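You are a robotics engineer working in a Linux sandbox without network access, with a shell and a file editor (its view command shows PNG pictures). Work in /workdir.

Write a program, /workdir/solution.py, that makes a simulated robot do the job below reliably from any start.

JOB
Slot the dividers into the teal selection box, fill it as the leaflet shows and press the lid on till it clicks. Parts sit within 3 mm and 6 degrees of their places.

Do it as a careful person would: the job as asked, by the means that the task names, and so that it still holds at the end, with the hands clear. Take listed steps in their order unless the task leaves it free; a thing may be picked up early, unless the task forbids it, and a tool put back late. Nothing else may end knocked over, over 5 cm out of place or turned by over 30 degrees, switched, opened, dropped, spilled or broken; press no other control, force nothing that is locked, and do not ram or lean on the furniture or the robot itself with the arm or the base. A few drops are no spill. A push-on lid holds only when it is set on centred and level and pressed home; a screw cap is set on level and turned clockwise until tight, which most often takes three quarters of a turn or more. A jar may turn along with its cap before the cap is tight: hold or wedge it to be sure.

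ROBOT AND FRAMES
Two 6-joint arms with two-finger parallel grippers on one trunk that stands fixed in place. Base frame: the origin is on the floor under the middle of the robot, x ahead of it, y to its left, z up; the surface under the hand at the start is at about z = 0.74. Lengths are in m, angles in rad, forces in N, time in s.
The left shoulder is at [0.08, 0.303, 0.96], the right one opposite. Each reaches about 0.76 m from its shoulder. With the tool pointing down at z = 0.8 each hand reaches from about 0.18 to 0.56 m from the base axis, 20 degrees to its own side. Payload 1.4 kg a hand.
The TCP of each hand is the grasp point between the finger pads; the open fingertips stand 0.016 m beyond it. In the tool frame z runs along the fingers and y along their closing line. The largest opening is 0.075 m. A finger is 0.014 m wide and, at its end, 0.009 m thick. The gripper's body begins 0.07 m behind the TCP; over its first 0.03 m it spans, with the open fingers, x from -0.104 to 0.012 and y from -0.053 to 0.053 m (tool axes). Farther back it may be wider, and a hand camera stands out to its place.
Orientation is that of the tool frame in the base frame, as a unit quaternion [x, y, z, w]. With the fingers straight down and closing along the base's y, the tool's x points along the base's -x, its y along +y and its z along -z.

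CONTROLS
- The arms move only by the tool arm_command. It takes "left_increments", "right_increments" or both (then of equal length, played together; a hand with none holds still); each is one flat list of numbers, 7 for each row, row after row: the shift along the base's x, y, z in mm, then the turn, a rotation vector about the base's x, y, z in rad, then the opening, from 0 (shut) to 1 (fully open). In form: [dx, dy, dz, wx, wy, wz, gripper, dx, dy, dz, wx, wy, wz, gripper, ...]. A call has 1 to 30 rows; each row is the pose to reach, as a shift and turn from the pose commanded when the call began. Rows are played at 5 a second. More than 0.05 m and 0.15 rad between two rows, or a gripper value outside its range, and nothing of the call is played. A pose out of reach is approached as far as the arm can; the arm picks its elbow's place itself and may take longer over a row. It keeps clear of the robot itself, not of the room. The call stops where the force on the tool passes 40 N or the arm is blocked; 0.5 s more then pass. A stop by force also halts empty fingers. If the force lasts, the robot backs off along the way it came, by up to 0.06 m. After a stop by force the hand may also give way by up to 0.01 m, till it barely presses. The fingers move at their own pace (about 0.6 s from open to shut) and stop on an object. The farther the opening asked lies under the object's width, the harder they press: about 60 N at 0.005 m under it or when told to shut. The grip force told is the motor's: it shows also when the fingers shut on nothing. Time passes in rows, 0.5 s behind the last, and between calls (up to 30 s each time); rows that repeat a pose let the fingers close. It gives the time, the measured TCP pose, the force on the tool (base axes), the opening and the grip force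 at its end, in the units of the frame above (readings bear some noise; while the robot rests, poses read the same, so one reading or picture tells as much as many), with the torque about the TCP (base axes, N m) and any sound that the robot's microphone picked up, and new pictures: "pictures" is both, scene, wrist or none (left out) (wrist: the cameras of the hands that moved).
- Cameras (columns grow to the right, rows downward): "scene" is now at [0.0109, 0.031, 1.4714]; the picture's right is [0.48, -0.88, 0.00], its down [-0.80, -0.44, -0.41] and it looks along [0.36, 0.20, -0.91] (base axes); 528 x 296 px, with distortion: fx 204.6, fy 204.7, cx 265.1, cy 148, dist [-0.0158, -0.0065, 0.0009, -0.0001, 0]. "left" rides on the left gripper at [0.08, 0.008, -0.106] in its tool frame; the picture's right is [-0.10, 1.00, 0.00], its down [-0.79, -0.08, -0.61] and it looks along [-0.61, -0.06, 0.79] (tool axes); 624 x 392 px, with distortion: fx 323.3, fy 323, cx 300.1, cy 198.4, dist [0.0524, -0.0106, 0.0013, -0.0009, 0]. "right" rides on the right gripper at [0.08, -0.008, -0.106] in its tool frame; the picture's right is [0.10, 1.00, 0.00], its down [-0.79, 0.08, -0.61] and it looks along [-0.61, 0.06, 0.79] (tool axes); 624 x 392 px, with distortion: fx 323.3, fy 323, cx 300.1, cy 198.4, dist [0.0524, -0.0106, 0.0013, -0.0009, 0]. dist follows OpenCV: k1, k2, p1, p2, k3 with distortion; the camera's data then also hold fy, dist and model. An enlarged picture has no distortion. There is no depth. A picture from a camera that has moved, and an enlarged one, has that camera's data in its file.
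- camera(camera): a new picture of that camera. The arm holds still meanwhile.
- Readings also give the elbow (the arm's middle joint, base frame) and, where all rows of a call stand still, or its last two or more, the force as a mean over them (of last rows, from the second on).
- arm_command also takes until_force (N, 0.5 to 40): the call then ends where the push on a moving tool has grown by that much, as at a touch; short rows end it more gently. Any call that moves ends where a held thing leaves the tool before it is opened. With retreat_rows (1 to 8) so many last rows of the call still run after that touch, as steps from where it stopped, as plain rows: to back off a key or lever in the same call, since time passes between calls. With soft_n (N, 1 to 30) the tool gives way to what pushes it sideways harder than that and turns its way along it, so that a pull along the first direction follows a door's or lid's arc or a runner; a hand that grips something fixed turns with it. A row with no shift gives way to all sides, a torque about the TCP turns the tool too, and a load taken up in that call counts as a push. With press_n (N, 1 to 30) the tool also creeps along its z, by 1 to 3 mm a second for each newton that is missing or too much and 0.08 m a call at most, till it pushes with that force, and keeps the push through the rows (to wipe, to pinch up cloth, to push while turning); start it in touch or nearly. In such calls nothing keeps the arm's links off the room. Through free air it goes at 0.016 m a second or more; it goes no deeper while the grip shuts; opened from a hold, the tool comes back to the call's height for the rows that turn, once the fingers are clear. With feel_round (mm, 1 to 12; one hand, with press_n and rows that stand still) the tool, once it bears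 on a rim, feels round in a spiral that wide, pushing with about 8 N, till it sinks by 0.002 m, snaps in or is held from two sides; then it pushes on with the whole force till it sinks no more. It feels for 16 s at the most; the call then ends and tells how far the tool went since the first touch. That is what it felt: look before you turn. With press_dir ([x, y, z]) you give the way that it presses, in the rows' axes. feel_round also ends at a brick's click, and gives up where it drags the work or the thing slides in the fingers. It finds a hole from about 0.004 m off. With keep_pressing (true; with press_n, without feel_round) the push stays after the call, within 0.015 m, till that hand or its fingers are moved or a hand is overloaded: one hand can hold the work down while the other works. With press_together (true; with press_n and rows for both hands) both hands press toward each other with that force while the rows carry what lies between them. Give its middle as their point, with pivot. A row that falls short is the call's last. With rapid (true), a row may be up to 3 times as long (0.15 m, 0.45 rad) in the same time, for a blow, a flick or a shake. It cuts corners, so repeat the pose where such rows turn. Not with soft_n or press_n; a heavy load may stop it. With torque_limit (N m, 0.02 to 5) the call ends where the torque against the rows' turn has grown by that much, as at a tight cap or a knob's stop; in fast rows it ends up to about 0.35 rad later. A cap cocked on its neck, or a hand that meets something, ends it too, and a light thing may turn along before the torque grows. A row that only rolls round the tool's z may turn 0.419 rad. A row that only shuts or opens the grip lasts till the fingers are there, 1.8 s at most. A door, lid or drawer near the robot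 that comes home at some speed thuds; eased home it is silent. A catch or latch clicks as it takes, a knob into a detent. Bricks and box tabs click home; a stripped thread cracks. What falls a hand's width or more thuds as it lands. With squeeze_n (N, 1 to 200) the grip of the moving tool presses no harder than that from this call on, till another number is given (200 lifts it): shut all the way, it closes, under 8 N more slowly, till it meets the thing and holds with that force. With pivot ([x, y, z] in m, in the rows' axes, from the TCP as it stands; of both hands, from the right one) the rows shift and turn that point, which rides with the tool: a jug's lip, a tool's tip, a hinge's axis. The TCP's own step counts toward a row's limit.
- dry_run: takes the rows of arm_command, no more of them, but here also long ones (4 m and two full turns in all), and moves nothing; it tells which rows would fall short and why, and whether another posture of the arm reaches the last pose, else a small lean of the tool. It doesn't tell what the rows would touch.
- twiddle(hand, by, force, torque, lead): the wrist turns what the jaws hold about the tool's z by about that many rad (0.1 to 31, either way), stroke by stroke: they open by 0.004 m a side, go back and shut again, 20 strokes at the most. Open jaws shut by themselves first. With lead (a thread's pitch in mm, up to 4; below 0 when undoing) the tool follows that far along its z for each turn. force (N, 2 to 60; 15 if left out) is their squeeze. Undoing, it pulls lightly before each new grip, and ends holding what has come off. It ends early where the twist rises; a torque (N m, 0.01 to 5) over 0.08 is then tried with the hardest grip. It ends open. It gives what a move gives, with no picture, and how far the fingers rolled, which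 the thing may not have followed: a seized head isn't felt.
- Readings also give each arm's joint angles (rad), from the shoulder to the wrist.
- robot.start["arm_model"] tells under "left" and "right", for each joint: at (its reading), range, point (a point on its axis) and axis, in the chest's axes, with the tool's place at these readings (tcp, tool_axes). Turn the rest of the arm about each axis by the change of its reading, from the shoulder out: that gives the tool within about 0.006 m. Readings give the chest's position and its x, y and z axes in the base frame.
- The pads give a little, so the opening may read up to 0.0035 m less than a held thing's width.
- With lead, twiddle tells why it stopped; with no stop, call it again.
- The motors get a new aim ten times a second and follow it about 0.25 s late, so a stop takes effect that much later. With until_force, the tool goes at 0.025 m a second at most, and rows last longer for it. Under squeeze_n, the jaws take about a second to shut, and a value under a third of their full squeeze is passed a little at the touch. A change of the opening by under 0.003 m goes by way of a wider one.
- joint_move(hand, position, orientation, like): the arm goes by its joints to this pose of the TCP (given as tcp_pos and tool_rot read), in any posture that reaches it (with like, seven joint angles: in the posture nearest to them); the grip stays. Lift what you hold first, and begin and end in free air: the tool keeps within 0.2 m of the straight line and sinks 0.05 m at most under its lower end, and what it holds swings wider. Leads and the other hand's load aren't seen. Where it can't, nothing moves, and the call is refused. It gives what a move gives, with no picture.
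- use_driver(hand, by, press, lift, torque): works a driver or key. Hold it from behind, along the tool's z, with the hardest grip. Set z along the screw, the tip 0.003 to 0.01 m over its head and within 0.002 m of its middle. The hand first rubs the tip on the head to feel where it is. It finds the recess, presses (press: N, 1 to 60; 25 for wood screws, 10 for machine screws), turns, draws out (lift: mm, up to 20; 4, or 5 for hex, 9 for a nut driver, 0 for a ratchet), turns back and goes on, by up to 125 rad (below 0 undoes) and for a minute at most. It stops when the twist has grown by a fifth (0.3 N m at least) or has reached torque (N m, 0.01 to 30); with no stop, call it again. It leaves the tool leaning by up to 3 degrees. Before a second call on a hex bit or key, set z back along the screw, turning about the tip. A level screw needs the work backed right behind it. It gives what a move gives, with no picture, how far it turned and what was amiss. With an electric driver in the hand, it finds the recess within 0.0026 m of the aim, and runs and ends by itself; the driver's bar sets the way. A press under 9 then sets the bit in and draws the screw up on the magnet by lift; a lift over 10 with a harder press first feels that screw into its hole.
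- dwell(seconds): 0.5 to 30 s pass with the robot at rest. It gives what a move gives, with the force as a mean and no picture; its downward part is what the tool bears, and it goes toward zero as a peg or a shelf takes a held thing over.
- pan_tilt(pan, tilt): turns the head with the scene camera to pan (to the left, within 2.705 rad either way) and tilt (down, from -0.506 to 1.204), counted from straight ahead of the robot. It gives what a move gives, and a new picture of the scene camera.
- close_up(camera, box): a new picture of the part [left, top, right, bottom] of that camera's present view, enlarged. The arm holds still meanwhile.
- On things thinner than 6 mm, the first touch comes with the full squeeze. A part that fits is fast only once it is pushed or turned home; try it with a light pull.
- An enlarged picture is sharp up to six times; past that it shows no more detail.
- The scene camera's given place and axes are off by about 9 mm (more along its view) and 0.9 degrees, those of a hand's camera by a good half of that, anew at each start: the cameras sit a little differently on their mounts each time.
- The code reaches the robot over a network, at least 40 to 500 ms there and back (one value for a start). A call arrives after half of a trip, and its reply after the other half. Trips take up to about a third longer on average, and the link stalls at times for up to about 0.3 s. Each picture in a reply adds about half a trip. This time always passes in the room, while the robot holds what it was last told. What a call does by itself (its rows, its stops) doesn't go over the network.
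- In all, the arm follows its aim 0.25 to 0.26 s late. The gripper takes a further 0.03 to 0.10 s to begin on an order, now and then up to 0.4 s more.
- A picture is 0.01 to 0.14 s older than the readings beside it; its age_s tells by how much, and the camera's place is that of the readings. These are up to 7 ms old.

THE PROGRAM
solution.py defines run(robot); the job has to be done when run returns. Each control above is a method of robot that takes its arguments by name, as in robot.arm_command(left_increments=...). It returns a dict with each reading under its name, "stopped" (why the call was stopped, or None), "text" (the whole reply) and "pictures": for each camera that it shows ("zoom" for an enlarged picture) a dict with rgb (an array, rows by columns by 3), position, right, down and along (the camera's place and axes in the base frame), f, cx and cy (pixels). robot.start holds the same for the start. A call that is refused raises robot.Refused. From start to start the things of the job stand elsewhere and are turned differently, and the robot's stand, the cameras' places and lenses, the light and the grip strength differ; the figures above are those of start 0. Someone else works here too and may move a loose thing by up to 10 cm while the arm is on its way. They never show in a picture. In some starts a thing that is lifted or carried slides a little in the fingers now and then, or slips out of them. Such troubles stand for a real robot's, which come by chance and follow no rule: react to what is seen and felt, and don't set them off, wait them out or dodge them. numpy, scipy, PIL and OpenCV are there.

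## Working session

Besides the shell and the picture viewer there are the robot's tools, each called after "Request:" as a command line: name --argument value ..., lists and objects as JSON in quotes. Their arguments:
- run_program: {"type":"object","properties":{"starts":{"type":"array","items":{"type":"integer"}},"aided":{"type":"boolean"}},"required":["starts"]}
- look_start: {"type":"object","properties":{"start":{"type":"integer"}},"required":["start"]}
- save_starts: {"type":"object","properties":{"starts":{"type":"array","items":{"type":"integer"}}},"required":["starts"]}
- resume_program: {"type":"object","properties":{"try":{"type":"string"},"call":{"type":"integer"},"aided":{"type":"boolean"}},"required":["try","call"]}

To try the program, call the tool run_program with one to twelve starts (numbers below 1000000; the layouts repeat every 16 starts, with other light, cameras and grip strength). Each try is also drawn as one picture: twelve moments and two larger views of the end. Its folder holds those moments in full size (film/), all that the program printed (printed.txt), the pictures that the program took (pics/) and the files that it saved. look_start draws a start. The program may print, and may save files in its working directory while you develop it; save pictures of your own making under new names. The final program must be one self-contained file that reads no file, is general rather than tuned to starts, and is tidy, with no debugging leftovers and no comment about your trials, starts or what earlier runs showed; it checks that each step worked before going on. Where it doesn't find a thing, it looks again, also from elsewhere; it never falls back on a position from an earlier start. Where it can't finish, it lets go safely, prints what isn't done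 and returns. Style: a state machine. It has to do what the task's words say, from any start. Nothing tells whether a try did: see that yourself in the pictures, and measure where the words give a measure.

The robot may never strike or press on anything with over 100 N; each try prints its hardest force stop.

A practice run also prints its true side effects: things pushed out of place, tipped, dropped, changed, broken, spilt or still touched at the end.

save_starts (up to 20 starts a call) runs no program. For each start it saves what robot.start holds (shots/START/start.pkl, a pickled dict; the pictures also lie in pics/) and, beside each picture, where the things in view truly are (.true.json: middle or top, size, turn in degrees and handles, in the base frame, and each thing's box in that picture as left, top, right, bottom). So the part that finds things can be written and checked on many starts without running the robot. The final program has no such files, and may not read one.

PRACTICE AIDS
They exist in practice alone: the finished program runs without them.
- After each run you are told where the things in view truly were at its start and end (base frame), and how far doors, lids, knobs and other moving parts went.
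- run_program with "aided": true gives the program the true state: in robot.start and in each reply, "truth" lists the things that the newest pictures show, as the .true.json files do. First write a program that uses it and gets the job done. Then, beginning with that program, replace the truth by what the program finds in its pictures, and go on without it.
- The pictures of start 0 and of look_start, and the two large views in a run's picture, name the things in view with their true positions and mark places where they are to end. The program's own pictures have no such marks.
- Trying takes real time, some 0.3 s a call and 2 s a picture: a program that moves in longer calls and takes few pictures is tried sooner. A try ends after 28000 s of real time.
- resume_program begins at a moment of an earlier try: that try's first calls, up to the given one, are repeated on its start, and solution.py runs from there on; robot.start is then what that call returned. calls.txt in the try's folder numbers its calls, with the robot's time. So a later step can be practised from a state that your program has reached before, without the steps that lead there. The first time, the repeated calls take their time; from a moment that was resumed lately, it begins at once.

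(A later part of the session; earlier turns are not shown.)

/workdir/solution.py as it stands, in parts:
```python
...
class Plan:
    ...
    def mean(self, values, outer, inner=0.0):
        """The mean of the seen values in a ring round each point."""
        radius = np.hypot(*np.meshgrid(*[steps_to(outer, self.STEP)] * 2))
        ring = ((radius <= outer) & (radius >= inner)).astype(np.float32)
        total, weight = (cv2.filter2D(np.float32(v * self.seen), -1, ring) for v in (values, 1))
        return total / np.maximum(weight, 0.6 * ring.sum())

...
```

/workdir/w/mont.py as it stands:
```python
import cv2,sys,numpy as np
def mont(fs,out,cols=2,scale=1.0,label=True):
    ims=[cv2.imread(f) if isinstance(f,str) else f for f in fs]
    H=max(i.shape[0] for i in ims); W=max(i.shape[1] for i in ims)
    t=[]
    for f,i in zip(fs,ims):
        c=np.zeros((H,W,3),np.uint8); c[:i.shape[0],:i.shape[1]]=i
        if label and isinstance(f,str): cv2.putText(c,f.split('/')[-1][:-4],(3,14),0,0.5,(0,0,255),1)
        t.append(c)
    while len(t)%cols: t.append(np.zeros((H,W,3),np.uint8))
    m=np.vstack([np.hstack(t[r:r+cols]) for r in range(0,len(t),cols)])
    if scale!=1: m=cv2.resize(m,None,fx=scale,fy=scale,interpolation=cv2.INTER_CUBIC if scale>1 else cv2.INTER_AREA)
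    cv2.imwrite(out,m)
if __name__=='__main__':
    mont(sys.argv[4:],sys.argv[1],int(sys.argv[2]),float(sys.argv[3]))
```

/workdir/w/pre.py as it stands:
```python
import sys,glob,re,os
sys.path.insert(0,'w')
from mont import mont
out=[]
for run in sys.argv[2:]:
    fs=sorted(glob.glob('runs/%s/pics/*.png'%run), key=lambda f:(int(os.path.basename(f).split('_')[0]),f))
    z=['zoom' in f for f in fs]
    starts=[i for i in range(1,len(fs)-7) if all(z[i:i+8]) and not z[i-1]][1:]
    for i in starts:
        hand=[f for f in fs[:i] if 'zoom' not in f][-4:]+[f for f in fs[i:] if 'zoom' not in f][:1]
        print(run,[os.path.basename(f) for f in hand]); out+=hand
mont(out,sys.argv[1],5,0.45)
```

Request:
run_program --starts '[336,337,338,339,344,345,346,347,348,349,350,351]'

```text
start 336: the program ran to its end; ended at 1008 s after 623 calls; force stops 0; side effects: none; picture: runs/071_start336/film.png
truly, at the start (base frame, m): 
truly, at the end (base frame, m): cream divider middle [0.264, 0.086, 0.761], turned -90.0 degrees; cream divider middle [0.317, 0.086, 0.761], turned -90.0 degrees; cream divider middle [0.291, 0.112, 0.761], turned 0.0 degrees; cream divider middle [0.29, 0.059, 0.761], turned -180.0 degrees; raspberry brownie middle [0.289, 0.085, 0.765], turned 0.0 degrees; toffee brownie middle [0.29, 0.139, 0.765], turned -180.0 degrees; toffee brownie middle [0.342, 0.087, 0.765], turned -89.0 degrees; toffee brownie middle [0.238, 0.085, 0.765], turned -90.0 degrees; toffee brownie middle [0.29, 0.034, 0.765], turned -90.0 degrees; pistachio blondie middle [0.238, 0.033, 0.765], turned -90.0 degrees; pistachio blondie middle [0.239, 0.139, 0.765], turned -89.0 degrees; pistachio blondie middle [0.342, 0.138, 0.765], turned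 -89.0 degrees; pistachio blondie middle [0.343, 0.034, 0.765], turned -90.0 degrees; clear lid middle [0.291, 0.085, 0.793], turned 0.0 degrees; orange tip cover middle [0.309, 0.61, 0.761], turned -90.0 degrees; pink tip cover middle [0.246, 0.61, 0.761], turned -90.0 degrees
The box is filled and its lid is on.

start 337: the program ran to its end; ended at 1028 s after 709 calls; force stops 0; side effects: none; picture: runs/071_start337/film.png
truly, at the start (base frame, m): cream divider middle [0.285, -0.28, 0.759], turned -89.0 degrees; cream divider middle [0.318, -0.279, 0.759], turned -89.0 degrees; cream divider middle [0.351, -0.279, 0.759], turned -89.0 degrees; cream divider middle [0.384, -0.278, 0.759], turned -89.0 degrees; raspberry brownie middle [0.369, 0.183, 0.759], turned -102.0 degrees; toffee brownie middle [0.407, 0.32, 0.759], turned -109.0 degrees; toffee brownie middle [0.474, 0.29, 0.759], turned -138.0 degrees; toffee brownie middle [0.553, 0.28, 0.759], turned -107.0 degrees; toffee brownie middle [0.535, 0.212, 0.759], turned -102.0 degrees; pistachio blondie middle [0.388, 0.252, 0.759], turned -109.0 degrees; pistachio blondie middle [0.461, 0.232, 0.759], turned -104.0 degrees; pistachio blondie middle [0.443, 0.163, 0.759], turned -107.0 degrees; pistachio blondie middle [0.516, 0.143, 0.759], turned -102.0 degrees; clear lid middle [0.52, -0.245, 0.756], turned -165.0 degrees; pink tip cover middle [0.346, 0.51, 0.761], turned -90.0 degrees; white screw ring middle [0.346, 0.57, 0.753], turned -90.0 degrees
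truly, at the end (base frame, m): cream divider middle [0.363, -0.014, 0.761], turned -90.0 degrees; cream divider middle [0.416, -0.014, 0.761], turned -90.0 degrees; cream divider middle [0.389, -0.04, 0.761], turned 0.0 degrees; cream divider middle [0.389, 0.013, 0.761], turned 0.0 degrees; raspberry brownie middle [0.39, -0.014, 0.765], turned -89.0 degrees; toffee brownie middle [0.389, 0.037, 0.765], turned 90.0 degrees; toffee brownie middle [0.389, -0.067, 0.765], turned -180.0 degrees; toffee brownie middle [0.337, -0.015, 0.765], turned 0.0 degrees; toffee brownie middle [0.442, -0.013, 0.765], turned -90.0 degrees; pistachio blondie middle [0.337, 0.039, 0.765], turned -90.0 degrees; pistachio blondie middle [0.441, 0.038, 0.765], turned -90.0 degrees; pistachio blondie middle [0.337, -0.064, 0.765], turned -90.0 degrees; pistachio blondie middle [0.44, -0.067, 0.765], turned -90.0 degrees; clear lid middle [0.389, -0.014, 0.793], turned 180.0 degrees; pink tip cover middle [0.346, 0.51, 0.761], turned -90.0 degrees; orange tip cover middle [0.409, 0.51, 0.761], turned -90.0 degrees
The box is filled and its lid is on.

start 338: the program ran to its end; ended at 866 s after 606 calls; force stops 0; side effects: none; picture: runs/071_start338/film.png
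truly, at the start (base frame, m): cream divider middle [0.233, -0.203, 0.759], turned -77.0 degrees; cream divider middle [0.266, -0.195, 0.759], turned -77.0 degrees; cream divider middle [0.298, -0.188, 0.759], turned -77.0 degrees; cream divider middle [0.33, -0.18, 0.759], turned -77.0 degrees; raspberry brownie middle [0.301, 0.283, 0.759], turned 165.0 degrees; toffee brownie middle [0.344, 0.434, 0.759], turned -114.0 degrees; toffee brownie middle [0.415, 0.408, 0.759], turned -109.0 degrees; toffee brownie middle [0.487, 0.381, 0.759], turned -112.0 degrees; toffee brownie middle [0.462, 0.315, 0.759], turned -107.0 degrees; pistachio blondie middle [0.307, 0.356, 0.759], turned -74.0 degrees; pistachio blondie middle [0.396, 0.353, 0.759], turned 171.0 degrees; pistachio blondie middle [0.366, 0.274, 0.759], turned -112.0 degrees; pistachio blondie middle [0.438, 0.248, 0.759], turned -107.0 degrees; clear lid middle [0.463, -0.215, 0.756], turned 5.0 degrees; teal selection box middle [0.34, 0.035, 0.765], turned -90.0 degrees; brownie tray middle [0.391, 0.341, 0.745], turned -110.0 degrees
truly, at the end (base frame, m): cream divider middle [0.315, 0.034, 0.761], turned 90.0 degrees; cream divider middle [0.367, 0.035, 0.761], turned -90.0 degrees; cream divider middle [0.341, 0.008, 0.761], turned 0.0 degrees; cream divider middle [0.341, 0.061, 0.761], turned 0.0 degrees; raspberry brownie middle [0.341, 0.035, 0.765], turned -180.0 degrees; toffee brownie middle [0.288, 0.035, 0.765], turned -90.0 degrees; toffee brownie middle [0.34, 0.087, 0.765], turned 90.0 degrees; toffee brownie middle [0.393, 0.034, 0.765], turned -90.0 degrees; toffee brownie middle [0.341, -0.016, 0.765], turned -90.0 degrees; pistachio blondie middle [0.289, 0.087, 0.765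], turned -90.0 degrees; pistachio blondie middle [0.392, 0.088, 0.765], turned 180.0 degrees; pistachio blondie middle [0.289, -0.017, 0.765], turned -90.0 degrees; pistachio blondie middle [0.393, -0.018, 0.765], turned -91.0 degrees; clear lid middle [0.341, 0.035, 0.793], turned 0.0 degrees; pink tip cover middle [0.296, 0.56, 0.761], turned -90.0 degrees; orange tip cover middle [0.359, 0.56, 0.761], turned -90.0 degrees
The box is filled and its lid is on.

start 339: the program ran to its end; ended at 928 s after 636 calls; force stops 0; side effects: none; picture: runs/071_start339/film.png
truly, at the start (base frame, m): 
truly, at the end (base frame, m): cream divider middle [0.314, -0.014, 0.761], turned -90.0 degrees; cream divider middle [0.367, -0.015, 0.761], turned -90.0 degrees; cream divider middle [0.34, -0.041, 0.761], turned 0.0 degrees; cream divider middle [0.341, 0.012, 0.761], turned 0.0 degrees; raspberry brownie middle [0.338, -0.015, 0.765], turned 89.0 degrees; toffee brownie middle [0.339, -0.067, 0.765], turned -90.0 degrees; toffee brownie middle [0.287, -0.015, 0.765], turned -180.0 degrees; toffee brownie middle [0.391, -0.015, 0.765], turned -90.0 degrees; toffee brownie middle [0.34, 0.037, 0.765], turned 0.0 degrees; pistachio blondie middle [0.393, -0.065, 0.765], turned -89.0 degrees; pistachio blondie middle [0.288, -0.067, 0.765], turned -90.0 degrees; pistachio blondie middle [0.392, 0.038, 0.765], turned -180.0 degrees; pistachio blondie middle [0.287, 0.037, 0.765], turned 0.0 degrees; clear lid middle [0.34, -0.015, 0.793], turned -90.0 degrees; pink tip cover middle [0.296, 0.51, 0.761], turned -90.0 degrees; orange tip cover middle [0.359, 0.51, 0.761], turned -90.0 degrees
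The box is filled and its lid is on.

start 344: the program ran to its end; ended at 1008 s after 597 calls; force stops 0; side effects: none; picture: runs/071_start344/film.png
truly, at the start (base frame, m): cream divider middle [0.209, -0.256, 0.759], turned -89.0 degrees; cream divider middle [0.242, -0.255, 0.759], turned -89.0 degrees; cream divider middle [0.275, -0.255, 0.759], turned -89.0 degrees; cream divider middle [0.308, -0.254, 0.759], turned -89.0 degrees; raspberry brownie middle [0.325, 0.152, 0.759], turned -92.0 degrees; toffee brownie middle [0.349, 0.277, 0.759], turned 94.0 degrees; toffee brownie middle [0.413, 0.287, 0.759], turned -94.0 degrees; toffee brownie middle [0.504, 0.29, 0.759], turned 147.0 degrees; toffee brownie middle [0.483, 0.21, 0.759], turned -92.0 degrees; pistachio blondie middle [0.308, 0.219, 0.759], turned 3.0 degrees; pistachio blondie middle [0.407, 0.216, 0.759], turned -94.0 degrees; pistachio blondie middle [0.409, 0.131, 0.759], turned 13.0 degrees; pistachio blondie middle [0.477, 0.139, 0.759], turned -92.0 degrees; clear lid middle [0.461, -0.258, 0.756], turned -86.0 degrees; teal selection box middle [0.29, -0.015, 0.765], turned -90.0 degrees; divider rack middle [0.258, -0.255, 0.748], turned -89.0 degrees
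truly, at the end (base frame, m): cream divider middle [0.263, -0.016, 0.761], turned -90.0 degrees; cream divider middle [0.316, -0.016, 0.761], turned -90.0 degrees; cream divider middle [0.289, 0.011, 0.761], turned 0.0 degrees; cream divider middle [0.289, -0.042, 0.761], turned 0.0 degrees; raspberry brownie middle [0.289, -0.014, 0.765], turned -90.0 degrees; toffee brownie middle [0.341, -0.016, 0.765], turned 90.0 degrees; toffee brownie middle [0.237, -0.016, 0.765], turned -90.0 degrees; toffee brownie middle [0.289, 0.036, 0.765], turned 0.0 degrees; toffee brownie middle [0.29, -0.068, 0.765], turned -90.0 degrees; pistachio blondie middle [0.34, -0.069, 0.765], turned 0.0 degrees; pistachio blondie middle [0.237, 0.036, 0.765], turned -90.0 degrees; pistachio blondie middle [0.341, 0.036, 0.765], turned 0.0 degrees; pistachio blondie middle [0.238, -0.068, 0.765], turned 180.0 degrees; clear lid middle [0.289, -0.016, 0.793], turned -90.0 degrees; orange tip cover middle [0.309, 0.51, 0.761], turned -90.0 degrees; pink tip cover middle [0.246, 0.51, 0.761], turned -90.0 degrees
The box is filled and its lid is on.

start 345: the program ran to its end; ended at 951 s after 501 calls; force stops 0; side effects: none; picture: runs/071_start345/film.png
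truly, at the start (base frame, m): 
truly, at the end (base frame, m): cream divider middle [0.418, -0.014, 0.761], turned -90.0 degrees; cream divider middle [0.365, -0.014, 0.761], turned -90.0 degrees; cream divider middle [0.391, 0.013, 0.761], turned 180.0 degrees; cream divider middle [0.391, -0.04, 0.761], turned 180.0 degrees; raspberry brownie middle [0.391, -0.014, 0.765], turned -90.0 degrees; toffee brownie middle [0.339, -0.015, 0.765], turned -90.0 degrees; toffee brownie middle [0.445, -0.013, 0.765], turned -90.0 degrees; toffee brownie middle [0.391, 0.038, 0.765], turned 180.0 degrees; toffee brownie middle [0.391, -0.067, 0.765], turned -90.0 degrees; pistachio blondie middle [0.339, 0.038, 0.765], turned -90.0 degrees; pistachio blondie middle [0.443, 0.039, 0.765], turned -90.0 degrees; pistachio blondie middle [0.339, -0.066, 0.765], turned 180.0 degrees; pistachio blondie middle [0.444, -0.065, 0.765], turned -90.0 degrees; clear lid middle [0.391, -0.014, 0.793], turned -90.0 degrees; pink tip cover middle [0.346, 0.51, 0.761], turned -90.0 degrees; orange tip cover middle [0.409, 0.51, 0.761], turned -90.0 degrees
The box is filled and its lid is on.

start 346: the program ran to its end; ended at 745 s after 508 calls; force stops 0; side effects: none; picture: runs/071_start346/film.png
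truly, at the start (base frame, m): cream divider middle [0.29, -0.237, 0.759], turned -94.0 degrees; cream divider middle [0.323, -0.239, 0.759], turned -94.0 degrees; cream divider middle [0.356, -0.241, 0.759], turned -94.0 degrees; cream divider middle [0.389, -0.244, 0.759], turned -94.0 degrees; raspberry brownie middle [0.391, 0.245, 0.759], turned -73.0 degrees; toffee brownie middle [0.322, 0.392, 0.759], turned -74.0 degrees; toffee brownie middle [0.394, 0.418, 0.759], turned -69.0 degrees; toffee brownie middle [0.483, 0.446, 0.759], turned 51.0 degrees; toffee brownie middle [0.497, 0.372, 0.759], turned -58.0 degrees; pistachio blondie middle [0.346, 0.325, 0.759], turned -74.0 degrees; pistachio blondie middle [0.418, 0.351, 0.759], turned -69.0 degrees; pistachio blondie middle [0.442, 0.284, 0.759], turned -72.0 degrees; pistachio blondie middle [0.513, 0.309, 0.759], turned -67.0 degrees; clear lid middle [0.515, -0.195, 0.756], turned -89.0 degrees; pink tip cover middle [0.346, 0.56, 0.761], turned -90.0 degrees; teal selection box middle [0.39, 0.035, 0.765], turned -90.0 degrees
truly, at the end (base frame, m): cream divider middle [0.363, 0.035, 0.761], turned -90.0 degrees; cream divider middle [0.416, 0.035, 0.761], turned -90.0 degrees; cream divider middle [0.39, 0.062, 0.761], turned 180.0 degrees; cream divider middle [0.389, 0.009, 0.761], turned -180.0 degrees; raspberry brownie middle [0.388, 0.035, 0.765], turned -90.0 degrees; toffee brownie middle [0.388, -0.016, 0.765], turned -90.0 degrees; toffee brownie middle [0.441, 0.035, 0.765], turned -90.0 degrees; toffee brownie middle [0.389, 0.088, 0.765], turned 0.0 degrees; toffee brownie middle [0.336, 0.035, 0.765], turned 0.0 degrees; pistachio blondie middle [0.337, -0.017, 0.765],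 turned -90.0 degrees; pistachio blondie middle [0.441, 0.088, 0.765], turned -90.0 degrees; pistachio blondie middle [0.44, -0.017, 0.765], turned -90.0 degrees; pistachio blondie middle [0.337, 0.088, 0.765], turned -180.0 degrees; clear lid middle [0.389, 0.035, 0.793], turned -90.0 degrees; pink tip cover middle [0.346, 0.56, 0.761], turned -90.0 degrees; orange tip cover middle [0.409, 0.56, 0.761], turned -90.0 degrees
The box is filled and its lid is on.

start 347: the program ran to its end; ended at 1058 s after 594 calls; force stops 0; side effects: none; picture: runs/071_start347/film.png
truly, at the start (base frame, m): cream divider middle [0.293, -0.303, 0.759], turned -77.0 degrees; cream divider middle [0.325, -0.296, 0.759], turned -77.0 degrees; cream divider middle [0.358, -0.288, 0.759], turned -77.0 degrees; cream divider middle [0.39, -0.281, 0.759], turned -77.0 degrees; raspberry brownie middle [0.39, 0.164, 0.759], turned -85.0 degrees; toffee brownie middle [0.386, 0.306, 0.759], turned -92.0 degrees; toffee brownie middle [0.449, 0.298, 0.759], turned -20.0 degrees; toffee brownie middle [0.537, 0.324, 0.759], turned -151.0 degrees; toffee brownie middle [0.522, 0.237, 0.759], turned 169.0 degrees; pistachio blondie middle [0.388, 0.235, 0.759], turned -92.0 degrees; pistachio blondie middle [0.464, 0.237, 0.759], turned -87.0 degrees; pistachio blondie middle [0.475, 0.159, 0.759], turned -92.0 degrees; pistachio blondie middle [0.542, 0.169, 0.759], turned -85.0 degrees; clear lid middle [0.518, -0.321, 0.756], turned -89.0 degrees; pink tip cover middle [0.346, 0.46, 0.761], turned -90.0 degrees; white screw ring middle [0.346, 0.52, 0.753], turned -90.0 degrees
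truly, at the end (base frame, m): cream divider middle [0.363, -0.064, 0.761], turned -90.0 degrees; cream divider middle [0.416, -0.064, 0.761], turned -90.0 degrees; cream divider middle [0.389, -0.091, 0.761], turned 0.0 degrees; cream divider middle [0.39, -0.038, 0.761], turned 0.0 degrees; raspberry brownie middle [0.39, -0.065, 0.765], turned -90.0 degrees; toffee brownie middle [0.39, -0.117, 0.765], turned -90.0 degrees; toffee brownie middle [0.336, -0.065, 0.765], turned 0.0 degrees; toffee brownie middle [0.39, -0.012, 0.765], turned 90.0 degrees; toffee brownie middle [0.441, -0.065, 0.765], turned 180.0 degrees; pistachio blondie middle [0.336, -0.117, 0.765], turned -90.0 degrees; pistachio blondie middle [0.442, -0.014, 0.765], turned -91.0 degrees; pistachio blondie middle [0.442, -0.118, 0.765], turned -90.0 degrees; pistachio blondie middle [0.338, -0.013, 0.765], turned -180.0 degrees; clear lid middle [0.39, -0.064, 0.793], turned -90.0 degrees; pink tip cover middle [0.346, 0.46, 0.761], turned -90.0 degrees; orange tip cover middle [0.409, 0.46, 0.761], turned -90.0 degrees
The box is filled and its lid is on.

start 348: the program ran to its end; ended at 880 s after 565 calls; force stops 0; side effects: none; picture: runs/071_start348/film.png
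truly, at the start (base frame, m): 
truly, at the end (base frame, m): cream divider middle [0.314, -0.015, 0.761], turned -90.0 degrees; cream divider middle [0.367, -0.015, 0.761], turned -90.0 degrees; cream divider middle [0.341, -0.041, 0.761], turned 180.0 degrees; cream divider middle [0.341, 0.012, 0.761], turned 180.0 degrees; raspberry brownie middle [0.34, -0.016, 0.765], turned 90.0 degrees; toffee brownie middle [0.339, -0.067, 0.765], turned -90.0 degrees; toffee brownie middle [0.392, -0.016, 0.765], turned -90.0 degrees; toffee brownie middle [0.288, -0.014, 0.765], turned -90.0 degrees; toffee brownie middle [0.34, 0.035, 0.765], turned -90.0 degrees; pistachio blondie middle [0.288, -0.067, 0.765], turned -90.0 degrees; pistachio blondie middle [0.393, 0.036, 0.765], turned -90.0 degrees; pistachio blondie middle [0.392, -0.066, 0.765], turned -91.0 degrees; pistachio blondie middle [0.288, 0.037, 0.765], turned 180.0 degrees; clear lid middle [0.341, -0.015, 0.793], turned -91.0 degrees; pink tip cover middle [0.296, 0.51, 0.761], turned -90.0 degrees; orange tip cover middle [0.359, 0.51, 0.761], turned -90.0 degrees
The box is filled and its lid is on.

start 349: the program ran to its end; ended at 839 s after 552 calls; force stops 0; side effects: none; picture: runs/071_start349/film.png
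truly, at the start (base frame, m): 
truly, at the end (base frame, m): cream divider middle [0.364, -0.114, 0.761], turned -90.0 degrees; cream divider middle [0.417, -0.114, 0.761], turned -90.0 degrees; cream divider middle [0.39, -0.14, 0.761], turned 0.0 degrees; cream divider middle [0.39, -0.088, 0.761], turned 0.0 degrees; raspberry brownie middle [0.39, -0.114, 0.765], turned 0.0 degrees; toffee brownie middle [0.338, -0.115, 0.765], turned -180.0 degrees; toffee brownie middle [0.444, -0.114, 0.765], turned -89.0 degrees; toffee brownie middle [0.39, -0.062, 0.765], turned -90.0 degrees; toffee brownie middle [0.39, -0.166, 0.765], turned -90.0 degrees; pistachio blondie middle [0.443, -0.167, 0.765], turned -180.0 degrees; pistachio blondie middle [0.339, -0.063, 0.765], turned -90.0 degrees; pistachio blondie middle [0.337, -0.166, 0.765], turned -90.0 degrees; pistachio blondie middle [0.442, -0.062, 0.765], turned -90.0 degrees; clear lid middle [0.39, -0.114, 0.793], turned -91.0 degrees; pink tip cover middle [0.346, 0.41, 0.761], turned -90.0 degrees; white screw ring middle [0.346, 0.47, 0.753], turned -90.0 degrees
The box is filled and its lid is on.

start 350: the program ran to its end; ended at 1009 s after 625 calls; force stops 0; side effects: none; picture: runs/071_start350/film.png
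truly, at the start (base frame, m): 
truly, at the end (base frame, m): cream divider middle [0.363, -0.115, 0.761], turned -90.0 degrees; cream divider middle [0.416, -0.115, 0.761], turned -90.0 degrees; cream divider middle [0.39, -0.089, 0.761], turned -180.0 degrees; cream divider middle [0.389, -0.141, 0.761], turned -180.0 degrees; raspberry brownie middle [0.389, -0.116, 0.765], turned -90.0 degrees; toffee brownie middle [0.39, -0.062, 0.765], turned -180.0 degrees; toffee brownie middle [0.39, -0.169, 0.765], turned -91.0 degrees; toffee brownie middle [0.337, -0.116, 0.765], turned -180.0 degrees; toffee brownie middle [0.443, -0.116, 0.765], turned -179.0 degrees; pistachio blondie middle [0.442, -0.169, 0.765], turned -90.0 degrees; pistachio blondie middle [0.336, -0.065, 0.765], turned -90.0 degrees; pistachio blondie middle [0.338, -0.169, 0.765], turned -90.0 degrees; pistachio blondie middle [0.443, -0.063, 0.765], turned -90.0 degrees; clear lid middle [0.39, -0.115, 0.793], turned 90.0 degrees; pink tip cover middle [0.346, 0.41, 0.761], turned -90.0 degrees; white screw ring middle [0.346, 0.47, 0.753], turned -90.0 degrees
The box is filled and its lid is on.

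start 351: the program ran to its end; ended at 905 s after 515 calls; force stops 0; side effects: none; picture: runs/071_start351/film.png
truly, at the start (base frame, m): 
truly, at the end (base frame, m): cream divider middle [0.416, 0.085, 0.761], turned -90.0 degrees; cream divider middle [0.364, 0.086, 0.761], turned -90.0 degrees; cream divider middle [0.39, 0.112, 0.761], turned -1.0 degrees; cream divider middle [0.39, 0.059, 0.761], turned 180.0 degrees; raspberry brownie middle [0.39, 0.085, 0.765], turned -91.0 degrees; toffee brownie middle [0.39, 0.034, 0.765], turned -91.0 degrees; toffee brownie middle [0.442, 0.084, 0.765], turned -91.0 degrees; toffee brownie middle [0.39, 0.138, 0.765], turned -91.0 degrees; toffee brownie middle [0.338, 0.086, 0.765], turned -91.0 degrees; pistachio blondie middle [0.338, 0.033, 0.765], turned -90.0 degrees; pistachio blondie middle [0.443, 0.139, 0.765], turned -90.0 degrees; pistachio blondie middle [0.442, 0.032, 0.765], turned -91.0 degrees; pistachio blondie middle [0.339, 0.138, 0.765], turned -91.0 degrees; clear lid middle [0.39, 0.085, 0.793], turned 180.0 degrees; pink tip cover middle [0.346, 0.61, 0.761], turned -90.0 degrees; orange tip cover middle [0.409, 0.61, 0.761], turned -90.0 degrees
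The box is filled and its lid is on.
```

```bash
cd /workdir && cp solution.py final_071.py && cmp solution.py runs/071_start336/solution.py && echo same && python3 - <<'P'
import numpy as np
# mm, from the printed end states: dividers, then brownies (raspberry, 4 toffee, 4 pistachio)
R={336:([(264,86),(317,86),(291,112),(290,59)],[(289,85),(290,139),(342,87),(238,85),(290,34),(238,33),(239,139),(342,138),(343,34)]),
337:([(363,-14),(416,-14),(389,-40),(389,13)],[(390,-14),(389,37),(389,-67),(337,-15),(442,-13),(337,39),(441,38),(337,-64),(440,-67)]),
338:([(315,34),(367,35),(341,8),(341,61)],[(341,35),(288,35),(340,87),(393,34),(341,-16),(289,87),(392,88),(289,-17),(393,-18)]),
339:([(314,-14),(367,-15),(340,-41),(341,12)],[(338,-15),(339,-67),(287,-15),(391,-15),(340,37),(393,-65),(288,-67),(392,38),(287,37)]),
344:([(263,-16),(316,-16),(289,11),(289,-42)],[(289,-14),(341,-16),(237,-16),(289,36),(290,-68),(340,-69),(237,36),(341,36),(238,-68)]),
345:([(418,-14),(365,-14),(391,13),(391,-40)],[(391,-14),(339,-15),(445,-13),(391,38),(391,-67),(339,38),(443,39),(339,-66),(444,-65)]),
346:([(363,35),(416,35),(390,62),(389,9)],[(388,35),(388,-16),(441,35),(389,88),(336,35),(337,-17),(441,88),(440,-17),(337,88)]),
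347:([(363,-64),(416,-64),(389,-91),(390,-38)],[(390,-65),(390,-117),(336,-65),(390,-12),(441,-65),(336,-117),(442,-14),(442,-118),(338,-13)]),
348:([(314,-15),(367,-15),(341,-41),(341,12)],[(340,-16),(339,-67),(392,-16),(288,-14),(340,35),(288,-67),(393,36),(392,-66),(288,37)]),
349:([(364,-114),(417,-114),(390,-140),(390,-88)],[(390,-114),(338,-115),(444,-114),(390,-62),(390,-166),(443,-167),(339,-63),(337,-166),(442,-62)]),
350:([(363,-115),(416,-115),(390,-89),(389,-141)],[(389,-116),(390,-62),(390,-169),(337,-116),(443,-116),(442,-169),(336,-65),(338,-169),(443,-63)]),
351:([(416,85),(364,86),(390,112),(390,59)],[(390,85),(390,34),(442,84),(390,138),(338,86),(338,33),(443,139),(442,32),(339,138)])}
for s,(d,b) in R.items():
    c=np.mean(d,0); p=np.array(b)-c; cell=np.round(p/52.3); e=np.linalg.norm(p-cell*52.3,axis=1)
    print(s,'worst %.1f mm'%e.max(),'pattern',np.abs(cell).sum(1).astype(int).tolist(),len({tuple(x) for x in cell}))
P
for r in runs/071_start*; do echo "$r closeups=$(grep -c close_up $r/calls.txt)"; done; python3 w/pre.py w/m1.png $(cd runs; ls -d 071_start*)
```

```text
same
336 worst 1.7 mm pattern [0, 1, 1, 1, 1, 2, 2, 2, 2] 9
337 worst 2.1 mm pattern [0, 1, 1, 1, 1, 2, 2, 2, 2] 9
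338 worst 1.8 mm pattern [0, 1, 1, 1, 1, 2, 2, 2, 2] 9
339 worst 2.5 mm pattern [0, 1, 1, 1, 1, 2, 2, 2, 2] 9
344 worst 1.8 mm pattern [0, 1, 1, 1, 1, 2, 2, 2, 2] 9
345 worst 1.6 mm pattern [0, 1, 1, 1, 1, 2, 2, 2, 2] 9
346 worst 1.8 mm pattern [0, 1, 1, 1, 1, 2, 2, 2, 2] 9
347 worst 2.1 mm pattern [0, 1, 1, 1, 1, 2, 2, 2, 2] 9
348 worst 2.7 mm pattern [0, 1, 1, 1, 1, 2, 2, 2, 2] 9
349 worst 1.7 mm pattern [0, 1, 1, 1, 1, 2, 2, 2, 2] 9
350 worst 2.6 mm pattern [0, 1, 1, 1, 1, 2, 2, 2, 2] 9
351 worst 1.5 mm pattern [0, 1, 1, 1, 1, 2, 2, 2, 2] 9
runs/071_start336 closeups=16
runs/071_start337 closeups=24
runs/071_start338 closeups=16
runs/071_start339 closeups=25
runs/071_start344 closeups=40
runs/071_start345 closeups=23
runs/071_start346 closeups=16
runs/071_start347 closeups=16
runs/071_start348 closeups=15
runs/071_start349 closeups=17
runs/071_start350 closeups=16
runs/071_start351 closeups=16
071_start337 ['368_left.png', '372_left.png', '390_left.png', '392_left.png', '408_left.png']
071_start339 ['206_right.png', '211_right.png', '216_left.png', '218_left.png', '234_left.png']
071_start344 ['468_left.png', '473_left.png', '477_left.png', '479_left.png', '504_left.png']
071_start344 ['504_left.png', '506_left.png', '510_left.png', '512_left.png', '533_left.png']
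071_start345 ['489_left.png', '495_left.png', '500_right.png', '502_right.png', '517_right.png']
```

View /workdir/w/m1.png

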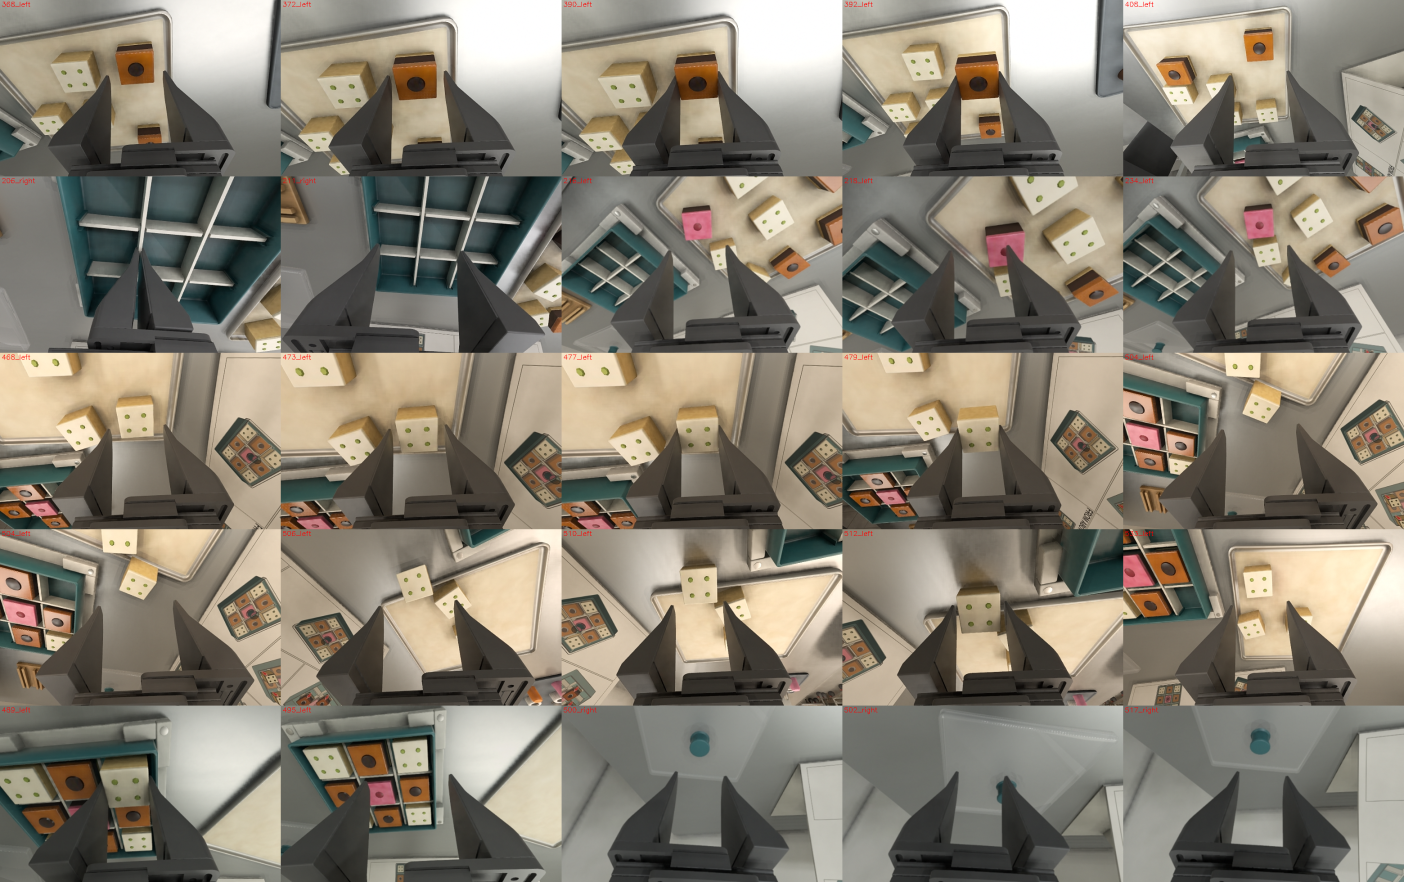

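```bash
cd /workdir && python3 - <<'P'
import sys,glob,os
sys.path.insert(0,'w')
from mont import mont
out=[]
for r in sorted(glob.glob('runs/071_start*')):
    fs=sorted(glob.glob(r+'/pics/*.png'), key=lambda f:(int(os.path.basename(f).split('_')[0]),f))
    z=[i for i,f in enumerate(fs) if 'zoom' in f]
    out.append(fs[z[-1]])
    print(r, 'hand pictures between the last two head looks:', z[-1]-z[-2]-1)
mont(out,'w/m2.png',4,0.7)
P
```

```text
runs/071_start336 hand pictures between the last two head looks: 12
runs/071_start337 hand pictures between the last two head looks: 11
runs/071_start338 hand pictures between the last two head looks: 9
runs/071_start339 hand pictures between the last two head looks: 8
runs/071_start344 hand pictures between the last two head looks: 9
runs/071_start345 hand pictures between the last two head looks: 9
runs/071_start346 hand pictures between the last two head looks: 8
runs/071_start347 hand pictures between the last two head looks: 9
runs/071_start348 hand pictures between the last two head looks: 10
runs/071_start349 hand pictures between the last two head looks: 8
runs/071_start350 hand pictures between the last two head looks: 9
runs/071_start351 hand pictures between the last two head looks: 10
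```

View /workdir/w/m2.png

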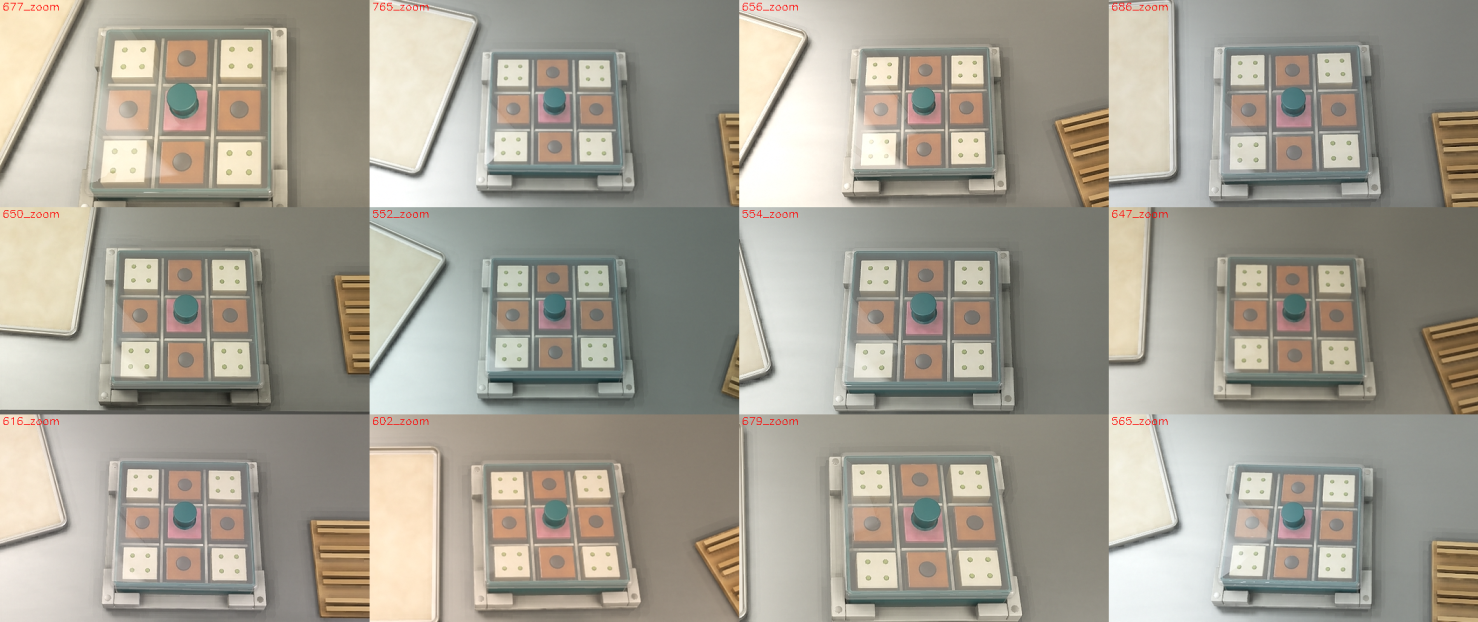

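```bash
cd /workdir && f=$(ls shots/300/pics/*scene.true.json); head -c 900 $f; echo; ls w; grep -n "dbg" s/e_job.py | sed -n 1,80p | cut -c1-220
```

```text
D.pkl
D2.pkl
D3.pkl
a.png
acc.py
an1.py
an2.py
arm0.py
b.png
base0.py
box0.py
cams.pkl
cl.py
dbg.txt
divs.py
drops.py
ed.py
ev.sh
fal.py
fal2.py
fal3.py
fal4.py
fitb.py
fitl.py
fl.py
grips.py
hues.py
hv.py
kin0.py
knob.py
knob2.py
lg.sh
lib0.py
lid2.py
lid3.py
lid4.py
lid5.py
lidcurves.pkl
lidset.pkl
lidset.py
lint.py
m.py
m1.png
m2.png
m3.png
mod.py
mont.py
mt.py
nud.py
ov0.png
ov1.png
plan1.py
pre.py
rs.sh
scene.py
seg.sh
shares.py
slips.py
sq.py
sv.py
t1.py
t10.py
t11.py
t12.py
t13.py
t14.py
t2.py
t3.py
t4.py
t5.py
t6.py
tf.py
tp.py
truth1.pkl
vis0.py
209:            dbg("--", state.__name__, lvl=2)  #DBG
213:                dbg("HALTED in", state.__name__, __import__('sys').exc_info()[1])  #DBG
282:            dbg("box first", arm.last_fit.shift * 1000, "share %.2f" % arm.last_fit.share)  #DBG
286:        dbg("box", arm.side, arm.last_fit.shift * 1000, "share %.2f n %d s %.1f" % (arm.last_fit.share, arm.last_fit.count, arm.last_fit.surprise), lvl=2 if box is not None else 1)  #DBG
302:        dbg("head box", fit.shift * 1000, "share %.2f" % fit.share, lvl=2)  #DBG
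321:        dbg_keep('tumbled', kind=kind.name, point=point, views=[(v.picture, v.pose, v.hidden) for v in views])  #DBG
333:                dbg("found", [(p.kind.name[:7], np.round(p.pose[:3, 3] * 1000).astype(int).tolist()) for p in found], lvl=2)  #DBG
354:            dbg("scene box", fit.shift * 1000, "share %.2f" % fit.share)  #DBG
394:                dbg("cal", arm.side, arm.last_fit.shift * 1000, "share %.2f s %.1f" % (arm.last_fit.share, arm.last_fit.surprise), lvl=2 if view in seen else 1)  #DBG
401:        dbg("survey", [p.kind.name[:7] for p in self.loose])  #DBG
436:        dbg_state(self)  #DBG
452:            dbg("no plan for", goal.kind.name, len(parts))  #DBG
455:        dbg("== %d" % LEAFLET.index(goal), goal.kind.name, self.move.arm.side, self.move.pick[:3, 3] * 1000, "yaw %.0f>%.0f pitch %.1f" % (np.degrees(yaw_of(self.move.pick)), np.degrees(yaw_of(self.move.place)), self
465:        dbg("== R", part.kind.name, self.move and (self.move.arm.side, DBG['plan']))  #DBG
487:        dbg("scout: gone")  #DBG
498:            dbg("aim", arm.last_fit.shift * 1000, "share %.2f s %.1f" % (arm.last_fit.share, arm.last_fit.surprise), lvl=2 if pose is not None else 1)  #DBG
504:            dbg("  miss", miss * 1000, lvl=2)  #DBG
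519:        dbg("last look", fit.shift * 1000, "share %.2f" % fit.share)  #DBG
526:        dbg("grasp off", off * 1000, "width %.1f" % (arm.width * 1000), arm.pinch)  #DBG
542:        dbg("BACK OFF")  #DBG
558:            dbg("drawn", move.draw * 1000, (arm.pose - before)[:3, 3] * 1000, arm.force)  #DBG
580:        dbg("seek held", to_twist(inverse(T) @ fit.T) * 1000, "share %.2f n %d w %.1f" % (fit.share, fit.count, move.arm.width * 1000))  #DBG
594:        dbg("held still", "share %.2f of %.2f w %.1f f %.1f" % (fit.share, move.match, move.arm.width * 1000, self.robot.last.get(move.arm.side + "_finger_force", -1)), lvl=2)  #DBG
609:            dbg("held", fit.shift * 1000, "share %.2f n %d w %.1f" % (fit.share, fit.count, arm.width * 1000), lvl=2 if fit.share > 0.4 and fit.surprise < 2 else 1)  #DBG
624:        dbg("side on", fit.shift * 1000, "share %.2f n %d" % (fit.share, fit.count))  #DBG
672:        dbg("LEVEL", middle * 1000, arm.strain(grip))  #DBG
677:        dbg("levelled", to_twist(inverse(grip) @ arm.pose) * 1000, arm.force, arm.pinch)  #DBG
699:        if cost(best) == np.inf: dbg("NO REACH")  #DBG
733:            dbg("  align", twist * 1000, lvl=2)  #DBG
756:            dbg("lowered", twist * 1000, arm.force)  #DBG
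773:        dbg("dipped", twist * 1000, arm.force, "torque %.2f" % (arm.torque @ dipped[:3, 1]))  #DBG
789:            dbg("thread", self.miss(self.place)[0] * 1000)  #DBG
800:        dbg("lowered", twist * 1000, arm.force)  #DBG
809:        dbg("lid near", self.miss(self.place)[0] * 1000)  #DBG
811:        dbg("lid trimmed", self.miss(self.place)[0] * 1000)  #DBG
817:                    dbg("pressed", self.miss(self.place)[0] * 1000, arm.force, arm.snaps > snaps)  #DBG
840:        dbg("placed", kind.name[:7], move.goal.pose[:2, 3] * 1000, "world", (place[:3, :3] @ fit.shift[:3] * 1000)[:2], "%.1f deg" % np.degrees(fit.shift[5]), "share %.2f" % fit.share)  #DBG
857:            dbg("blended", (seen - self.place)[:2, 3] * 1000)  #DBG
864:            dbg("NOT THERE")  #DBG
910:        dbg("nudge", self.miss(move.pick)[0] * 1000, arm.force)  #DBG
913:        dbg("nudged", to_twist(inverse(target) @ arm.pose) * 1000, arm.force)  #DBG
935:        dbg("REVISIT")  #DBG
947:        dbg("RECOVER", arm.width * 1000, arm.pose[:3, 3] * 1000)  #DBG
976:        dbg("PUT BACK")  #DBG
1001:    return dbg_run(job, job.find_box)  #DBGls: cannot access 'shots/300/pics/*scene.true.json': No such file or directory
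```

```bash
cd /workdir && grep -h -E "audit|placed|nudge" runs/069_start296/dbg.txt | head -60 | cut -c1-200; ls runs | sed 's/_.*//' | sort | uniq -c | tail -20
```

```text
112 placed notch-u [26.  0.] world [0.  0.4] 0.1 deg share 1.00
149 placed notch-u [-26.   0.] world [-1.   0.4] 0.2 deg share 1.00
178 placed notch-d [ 0. 26.] world [0.2 0.8] 0.3 deg share 0.88
211 placed notch-d [  0. -26.] world [ 0.3 -0.2] 0.1 deg share 0.89
240 placed raspber [0. 0.] world [-0.6 -0. ] -0.0 deg share 0.88
270 placed toffee  [  0.  -52.3] world [-0.3  1.6] -0.3 deg share 0.94
298 placed toffee  [52.3  0. ] world [-0.  -0.2] 0.0 deg share 1.00
336 placed toffee  [-52.3   0. ] world [-1.2  0.2] 0.0 deg share 0.81
369 placed toffee  [ 0.  52.3] world [-0.9  0.2] -0.1 deg share 0.90
450 placed pistach [ 52.3 -52.3] world [0. 0.] -0.1 deg share 1.00
478 placed pistach [-52.3 -52.3] world [-0.3 -0.8] -0.0 deg share 1.00
530 placed pistach [52.3 52.3] world [-0.1 -0.7] 0.2 deg share 1.00
564 placed pistach [-52.3  52.3] world [-1.8 -1. ] 0.0 deg share 1.00
564 -- nudge
569 nudge [-1.6 -0.   6.  -8.4  8.8 -2.5] [-1.3  1.   8. ]
572 nudged [  0.3   0.3  -2.3 -33.3  18.8  -6.2] [ 0.7 -0.6 -1.6]
575 placed pistach [-52.3  52.3] world [0.3 0.6] 0.1 deg share 1.00
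575 -- audit
578 placed raspber [0. 0.] world [-0.8  0.3] -0.0 deg share 0.99
578 placed toffee  [  0.  -52.3] world [-0.9  1.7] -0.0 deg share 1.00
578 placed toffee  [52.3  0. ] world [-0.4 -0.6] -0.0 deg share 1.00
578 placed toffee  [-52.3   0. ] world [-1.4  0.1] -0.0 deg share 1.00
578 placed toffee  [ 0.  52.3] world [-1.5  0.3] -0.2 deg share 1.00
578 placed pistach [ 52.3 -52.3] world [-0.1 -0.2] -0.2 deg share 1.00
578 placed pistach [-52.3 -52.3] world [-0.4 -0.9] -0.3 deg share 1.00
578 placed pistach [52.3 52.3] world [-0.1 -0.8] -0.1 deg share 1.00
578 placed pistach [-52.3  52.3] world [0.5 1.6] 0.1 deg share 1.00
611 placed lid [0. 0.] world [ 0.2 -0.8] 0.0 deg share 1.00
611 -- audit
614 placed lid [0. 0.] world [-0.4  0.1] -0.0 deg share 1.00
      1 052
      1 053
      3 054
     12 055
     12 056
      6 057
      6 058
      8 059
     12 060
      1 061
      8 062
      4 063
      4 064
     12 065
      8 066
     10 067
     10 068
     12 069
     12 070
     12 071
```

```bash
cd /workdir && f=$(find shots -name "*.true.json" | head -1); echo $f; head -c 700 $f; echo; cat w/acc.py | head -50; cat w/nud.py | head -40
```

```text
shots/308/pics/000_scene.true.json
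{"time_s": 0.0, "things": [{"name": "cream divider", "centre": [0.302, -0.12, 0.759], "size": [0.155, 0.003, 0.022], "yaw": -96.0, "tilt": 0, "foot_top_z": [0.748, 0.77], "box": [295, 164, 330, 172]}, {"name": "cream divider", "centre": [0.334, -0.124, 0.759], "size": [0.155, 0.003, 0.022], "yaw": -96.0, "tilt": 0, "foot_top_z": [0.748, 0.77], "box": [292, 155, 331, 164]}, {"name": "cream divider", "centre": [0.367, -0.127, 0.759], "size": [0.155, 0.003, 0.022], "yaw": -96.0, "tilt": 180, "foot_top_z": [0.748, 0.77], "box": [288, 145, 331, 155]}, {"name": "cream divider", "centre": [0.4, -0.13, 0.759], "size": [0.155, 0.003, 0.022], "yaw": -96.0, "tilt": 180, "foot_top_z": [0.748, 0.77], "bo
import re,numpy as np
T={296:"262 -16 315 -16 289 11 289 -42|288 -15 288 37 341 -16 236 -16 289 -66 341 -68 341 36 237 -69 237 38|289 -16",
297:"415 -17 363 -16 389 10 389 -43|390 -16 336 -17 441 -16 389 37 389 -69 338 35 442 37 442 -68 336 -68|389 -16",
298:"364 36 417 36 391 62 390 10|389 36 391 -15 442 36 389 87 337 36 338 -16 337 89 441 -16 443 88|390 36",
299:"363 -65 416 -64 390 -91 389 -38|389 -64 390 -117 338 -65 389 -14 443 -64 338 -118 442 -13 441 -117 338 -13|390 -65",
320:"264 85 317 86 290 111 291 59|290 86 290 138 342 85 238 85 289 34 238 33 237 138 343 137 342 34|290 85",
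321:"363 -16 416 -16 390 -42 389 11|389 -16 337 -15 390 -68 389 36 442 -15 337 39 442 36 337 -67 441 -67|390 -16",
322:"312 35 366 35 339 8 339 61|338 34 286 35 339 86 390 36 339 -18 287 87 392 87 288 -17 391 -18|339 35",
323:"313 -16 365 -16 339 -42 339 11|339 -17 390 -15 338 37 339 -67 286 -16 391 37 391 -68 286 -68 286 37|339 -16",
332:"312 -16 365 -16 339 10 339 -43|338 -16 339 -68 391 -16 339 37 286 -16 287 -67 391 37 391 -67 287 35|339 -16",
333:"364 -114 417 -114 391 -141 390 -88|390 -114 337 -114 442 -114 390 -63 391 -167 442 -166 338 -62 338 -167 441 -61|390 -114",
334:"363 -114 416 -114 389 -88 389 -141|388 -116 389 -63 390 -167 335 -115 442 -116 441 -168 338 -63 337 -165 442 -63|390 -114",
335:"417 86 364 86 391 59 391 112|390 85 390 35 442 85 391 137 338 86 338 34 442 137 443 33 339 138|391 86"}
rows=[]
for s,t in T.items():
    d,b,l=[np.array(x.split(),float).reshape(-1,2) for x in t.split('|')]
    c=np.r_[d,l].mean(0); rel=b-c; cell=np.round(rel/52.3); err=rel-cell*52.3
    L=open('runs/069_start%d/dbg.txt'%s).read().split('\n'); state=None; M={}
    for ln in L:
        m=re.match(r'\d+ -- (\w+)',ln)
        if m: state=m[1]
        m=re.match(r'(\d+) placed (?:rasp|toff|pist)\w* +\[(.*?)\] world \[(.*?)\].*share ([\d.]+)',ln)
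        if m: M.setdefault(tuple(np.round(np.array(m[2].split(),float)/52.3).astype(int)),[]).append((state,np.array(m[3].split(),float),float(m[4])))
    for k,e in zip(cell.astype(int),err):
        ms=M[tuple(k)]; hand=[m for m in ms if m[0]=='inspect'][-1]; head=[m for m in ms if m[0]=='audit'][-1]
        moved=ms[-1][0]=='inspect' and ms[-2][0]=='inspect'
        rows.append((s,*k,*e,*hand[1],hand[2],*head[1],head[2],moved))
R=np.array(rows,float); e=R[:,3:5]; hand=R[:,5:7]; head=R[:,8:10]; ok=R[:,11]==0
n=lambda a:np.linalg.norm(a,axis=1)
print('true rms',np.sqrt((e**2).mean(0)),'sorted',np.round(np.sort(n(e))[-10:],1))
print('hand err',(hand-e).mean(0),(hand-e).std(0),np.round(np.sort(n(hand-e))[-6:],1))
print('head err',(head-e)[ok].mean(0),(head-e)[ok].std(0),np.round(np.sort(n(head-e)[ok])[-6:],1))
for w in (0.3,0.5,0.7):
    m=(w*head+(1-w)*hand-e)[ok]; print(w,m.std(0),np.round(np.sort(n(m))[-6:],1))
for r in R[np.argsort(-n(e))[:10]]: print(np.round(r,1).tolist())
for lo,hi in ((0,.7),(.7,.9),(.9,1.1)):
    s=ok&(R[:,10]>=lo)&(R[:,10]<hi); print('head share',lo,s.sum(),np.sqrt(((head-e)[s]**2).mean(0)))
    s=(R[:,7]>=lo)&(R[:,7]<hi); print('hand share',lo,s.sum(),np.sqrt(((hand-e)[s]**2).mean(0)) if s.any() else '')
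import sys,glob,re,numpy as np
np.set_printoptions(precision=1,suppress=True)
num=lambda s:[float(x) for x in re.findall(r'-?\d+\.\d*',s)]
for pat in sys.argv[1:]:
  for d in sorted(glob.glob('runs/%s_start*'%pat)):
    try: L=open(d+'/dbg.txt').read().split('\n')
    except: continue
    last=None;n=None;nd=None
    for l in L:
        if ' placed ' in l:
            v=num(l.split('world')[1]); 
            if n is not None:
                b=np.array(last[:2]);a=np.array(v[:2]);u=-b/np.linalg.norm(b)
                print(d[5:],l.split()[0],l.split()[2][:4],'before',b,'%.1f'%last[2],'moved %.1f of %.1f side %.1f'%((a-b)@u,np.linalg.norm(b),np.cross(u,a-b)),'touch z %.1f f %.1f'%(n[2],n[8]),'end',np.array(nd[:3]),np.array(nd[6:9]))
                n=None
            last=v
        if ' nudge [' in l: n=num(l)
        if ' nudged ' in l: nd=num(l)
```

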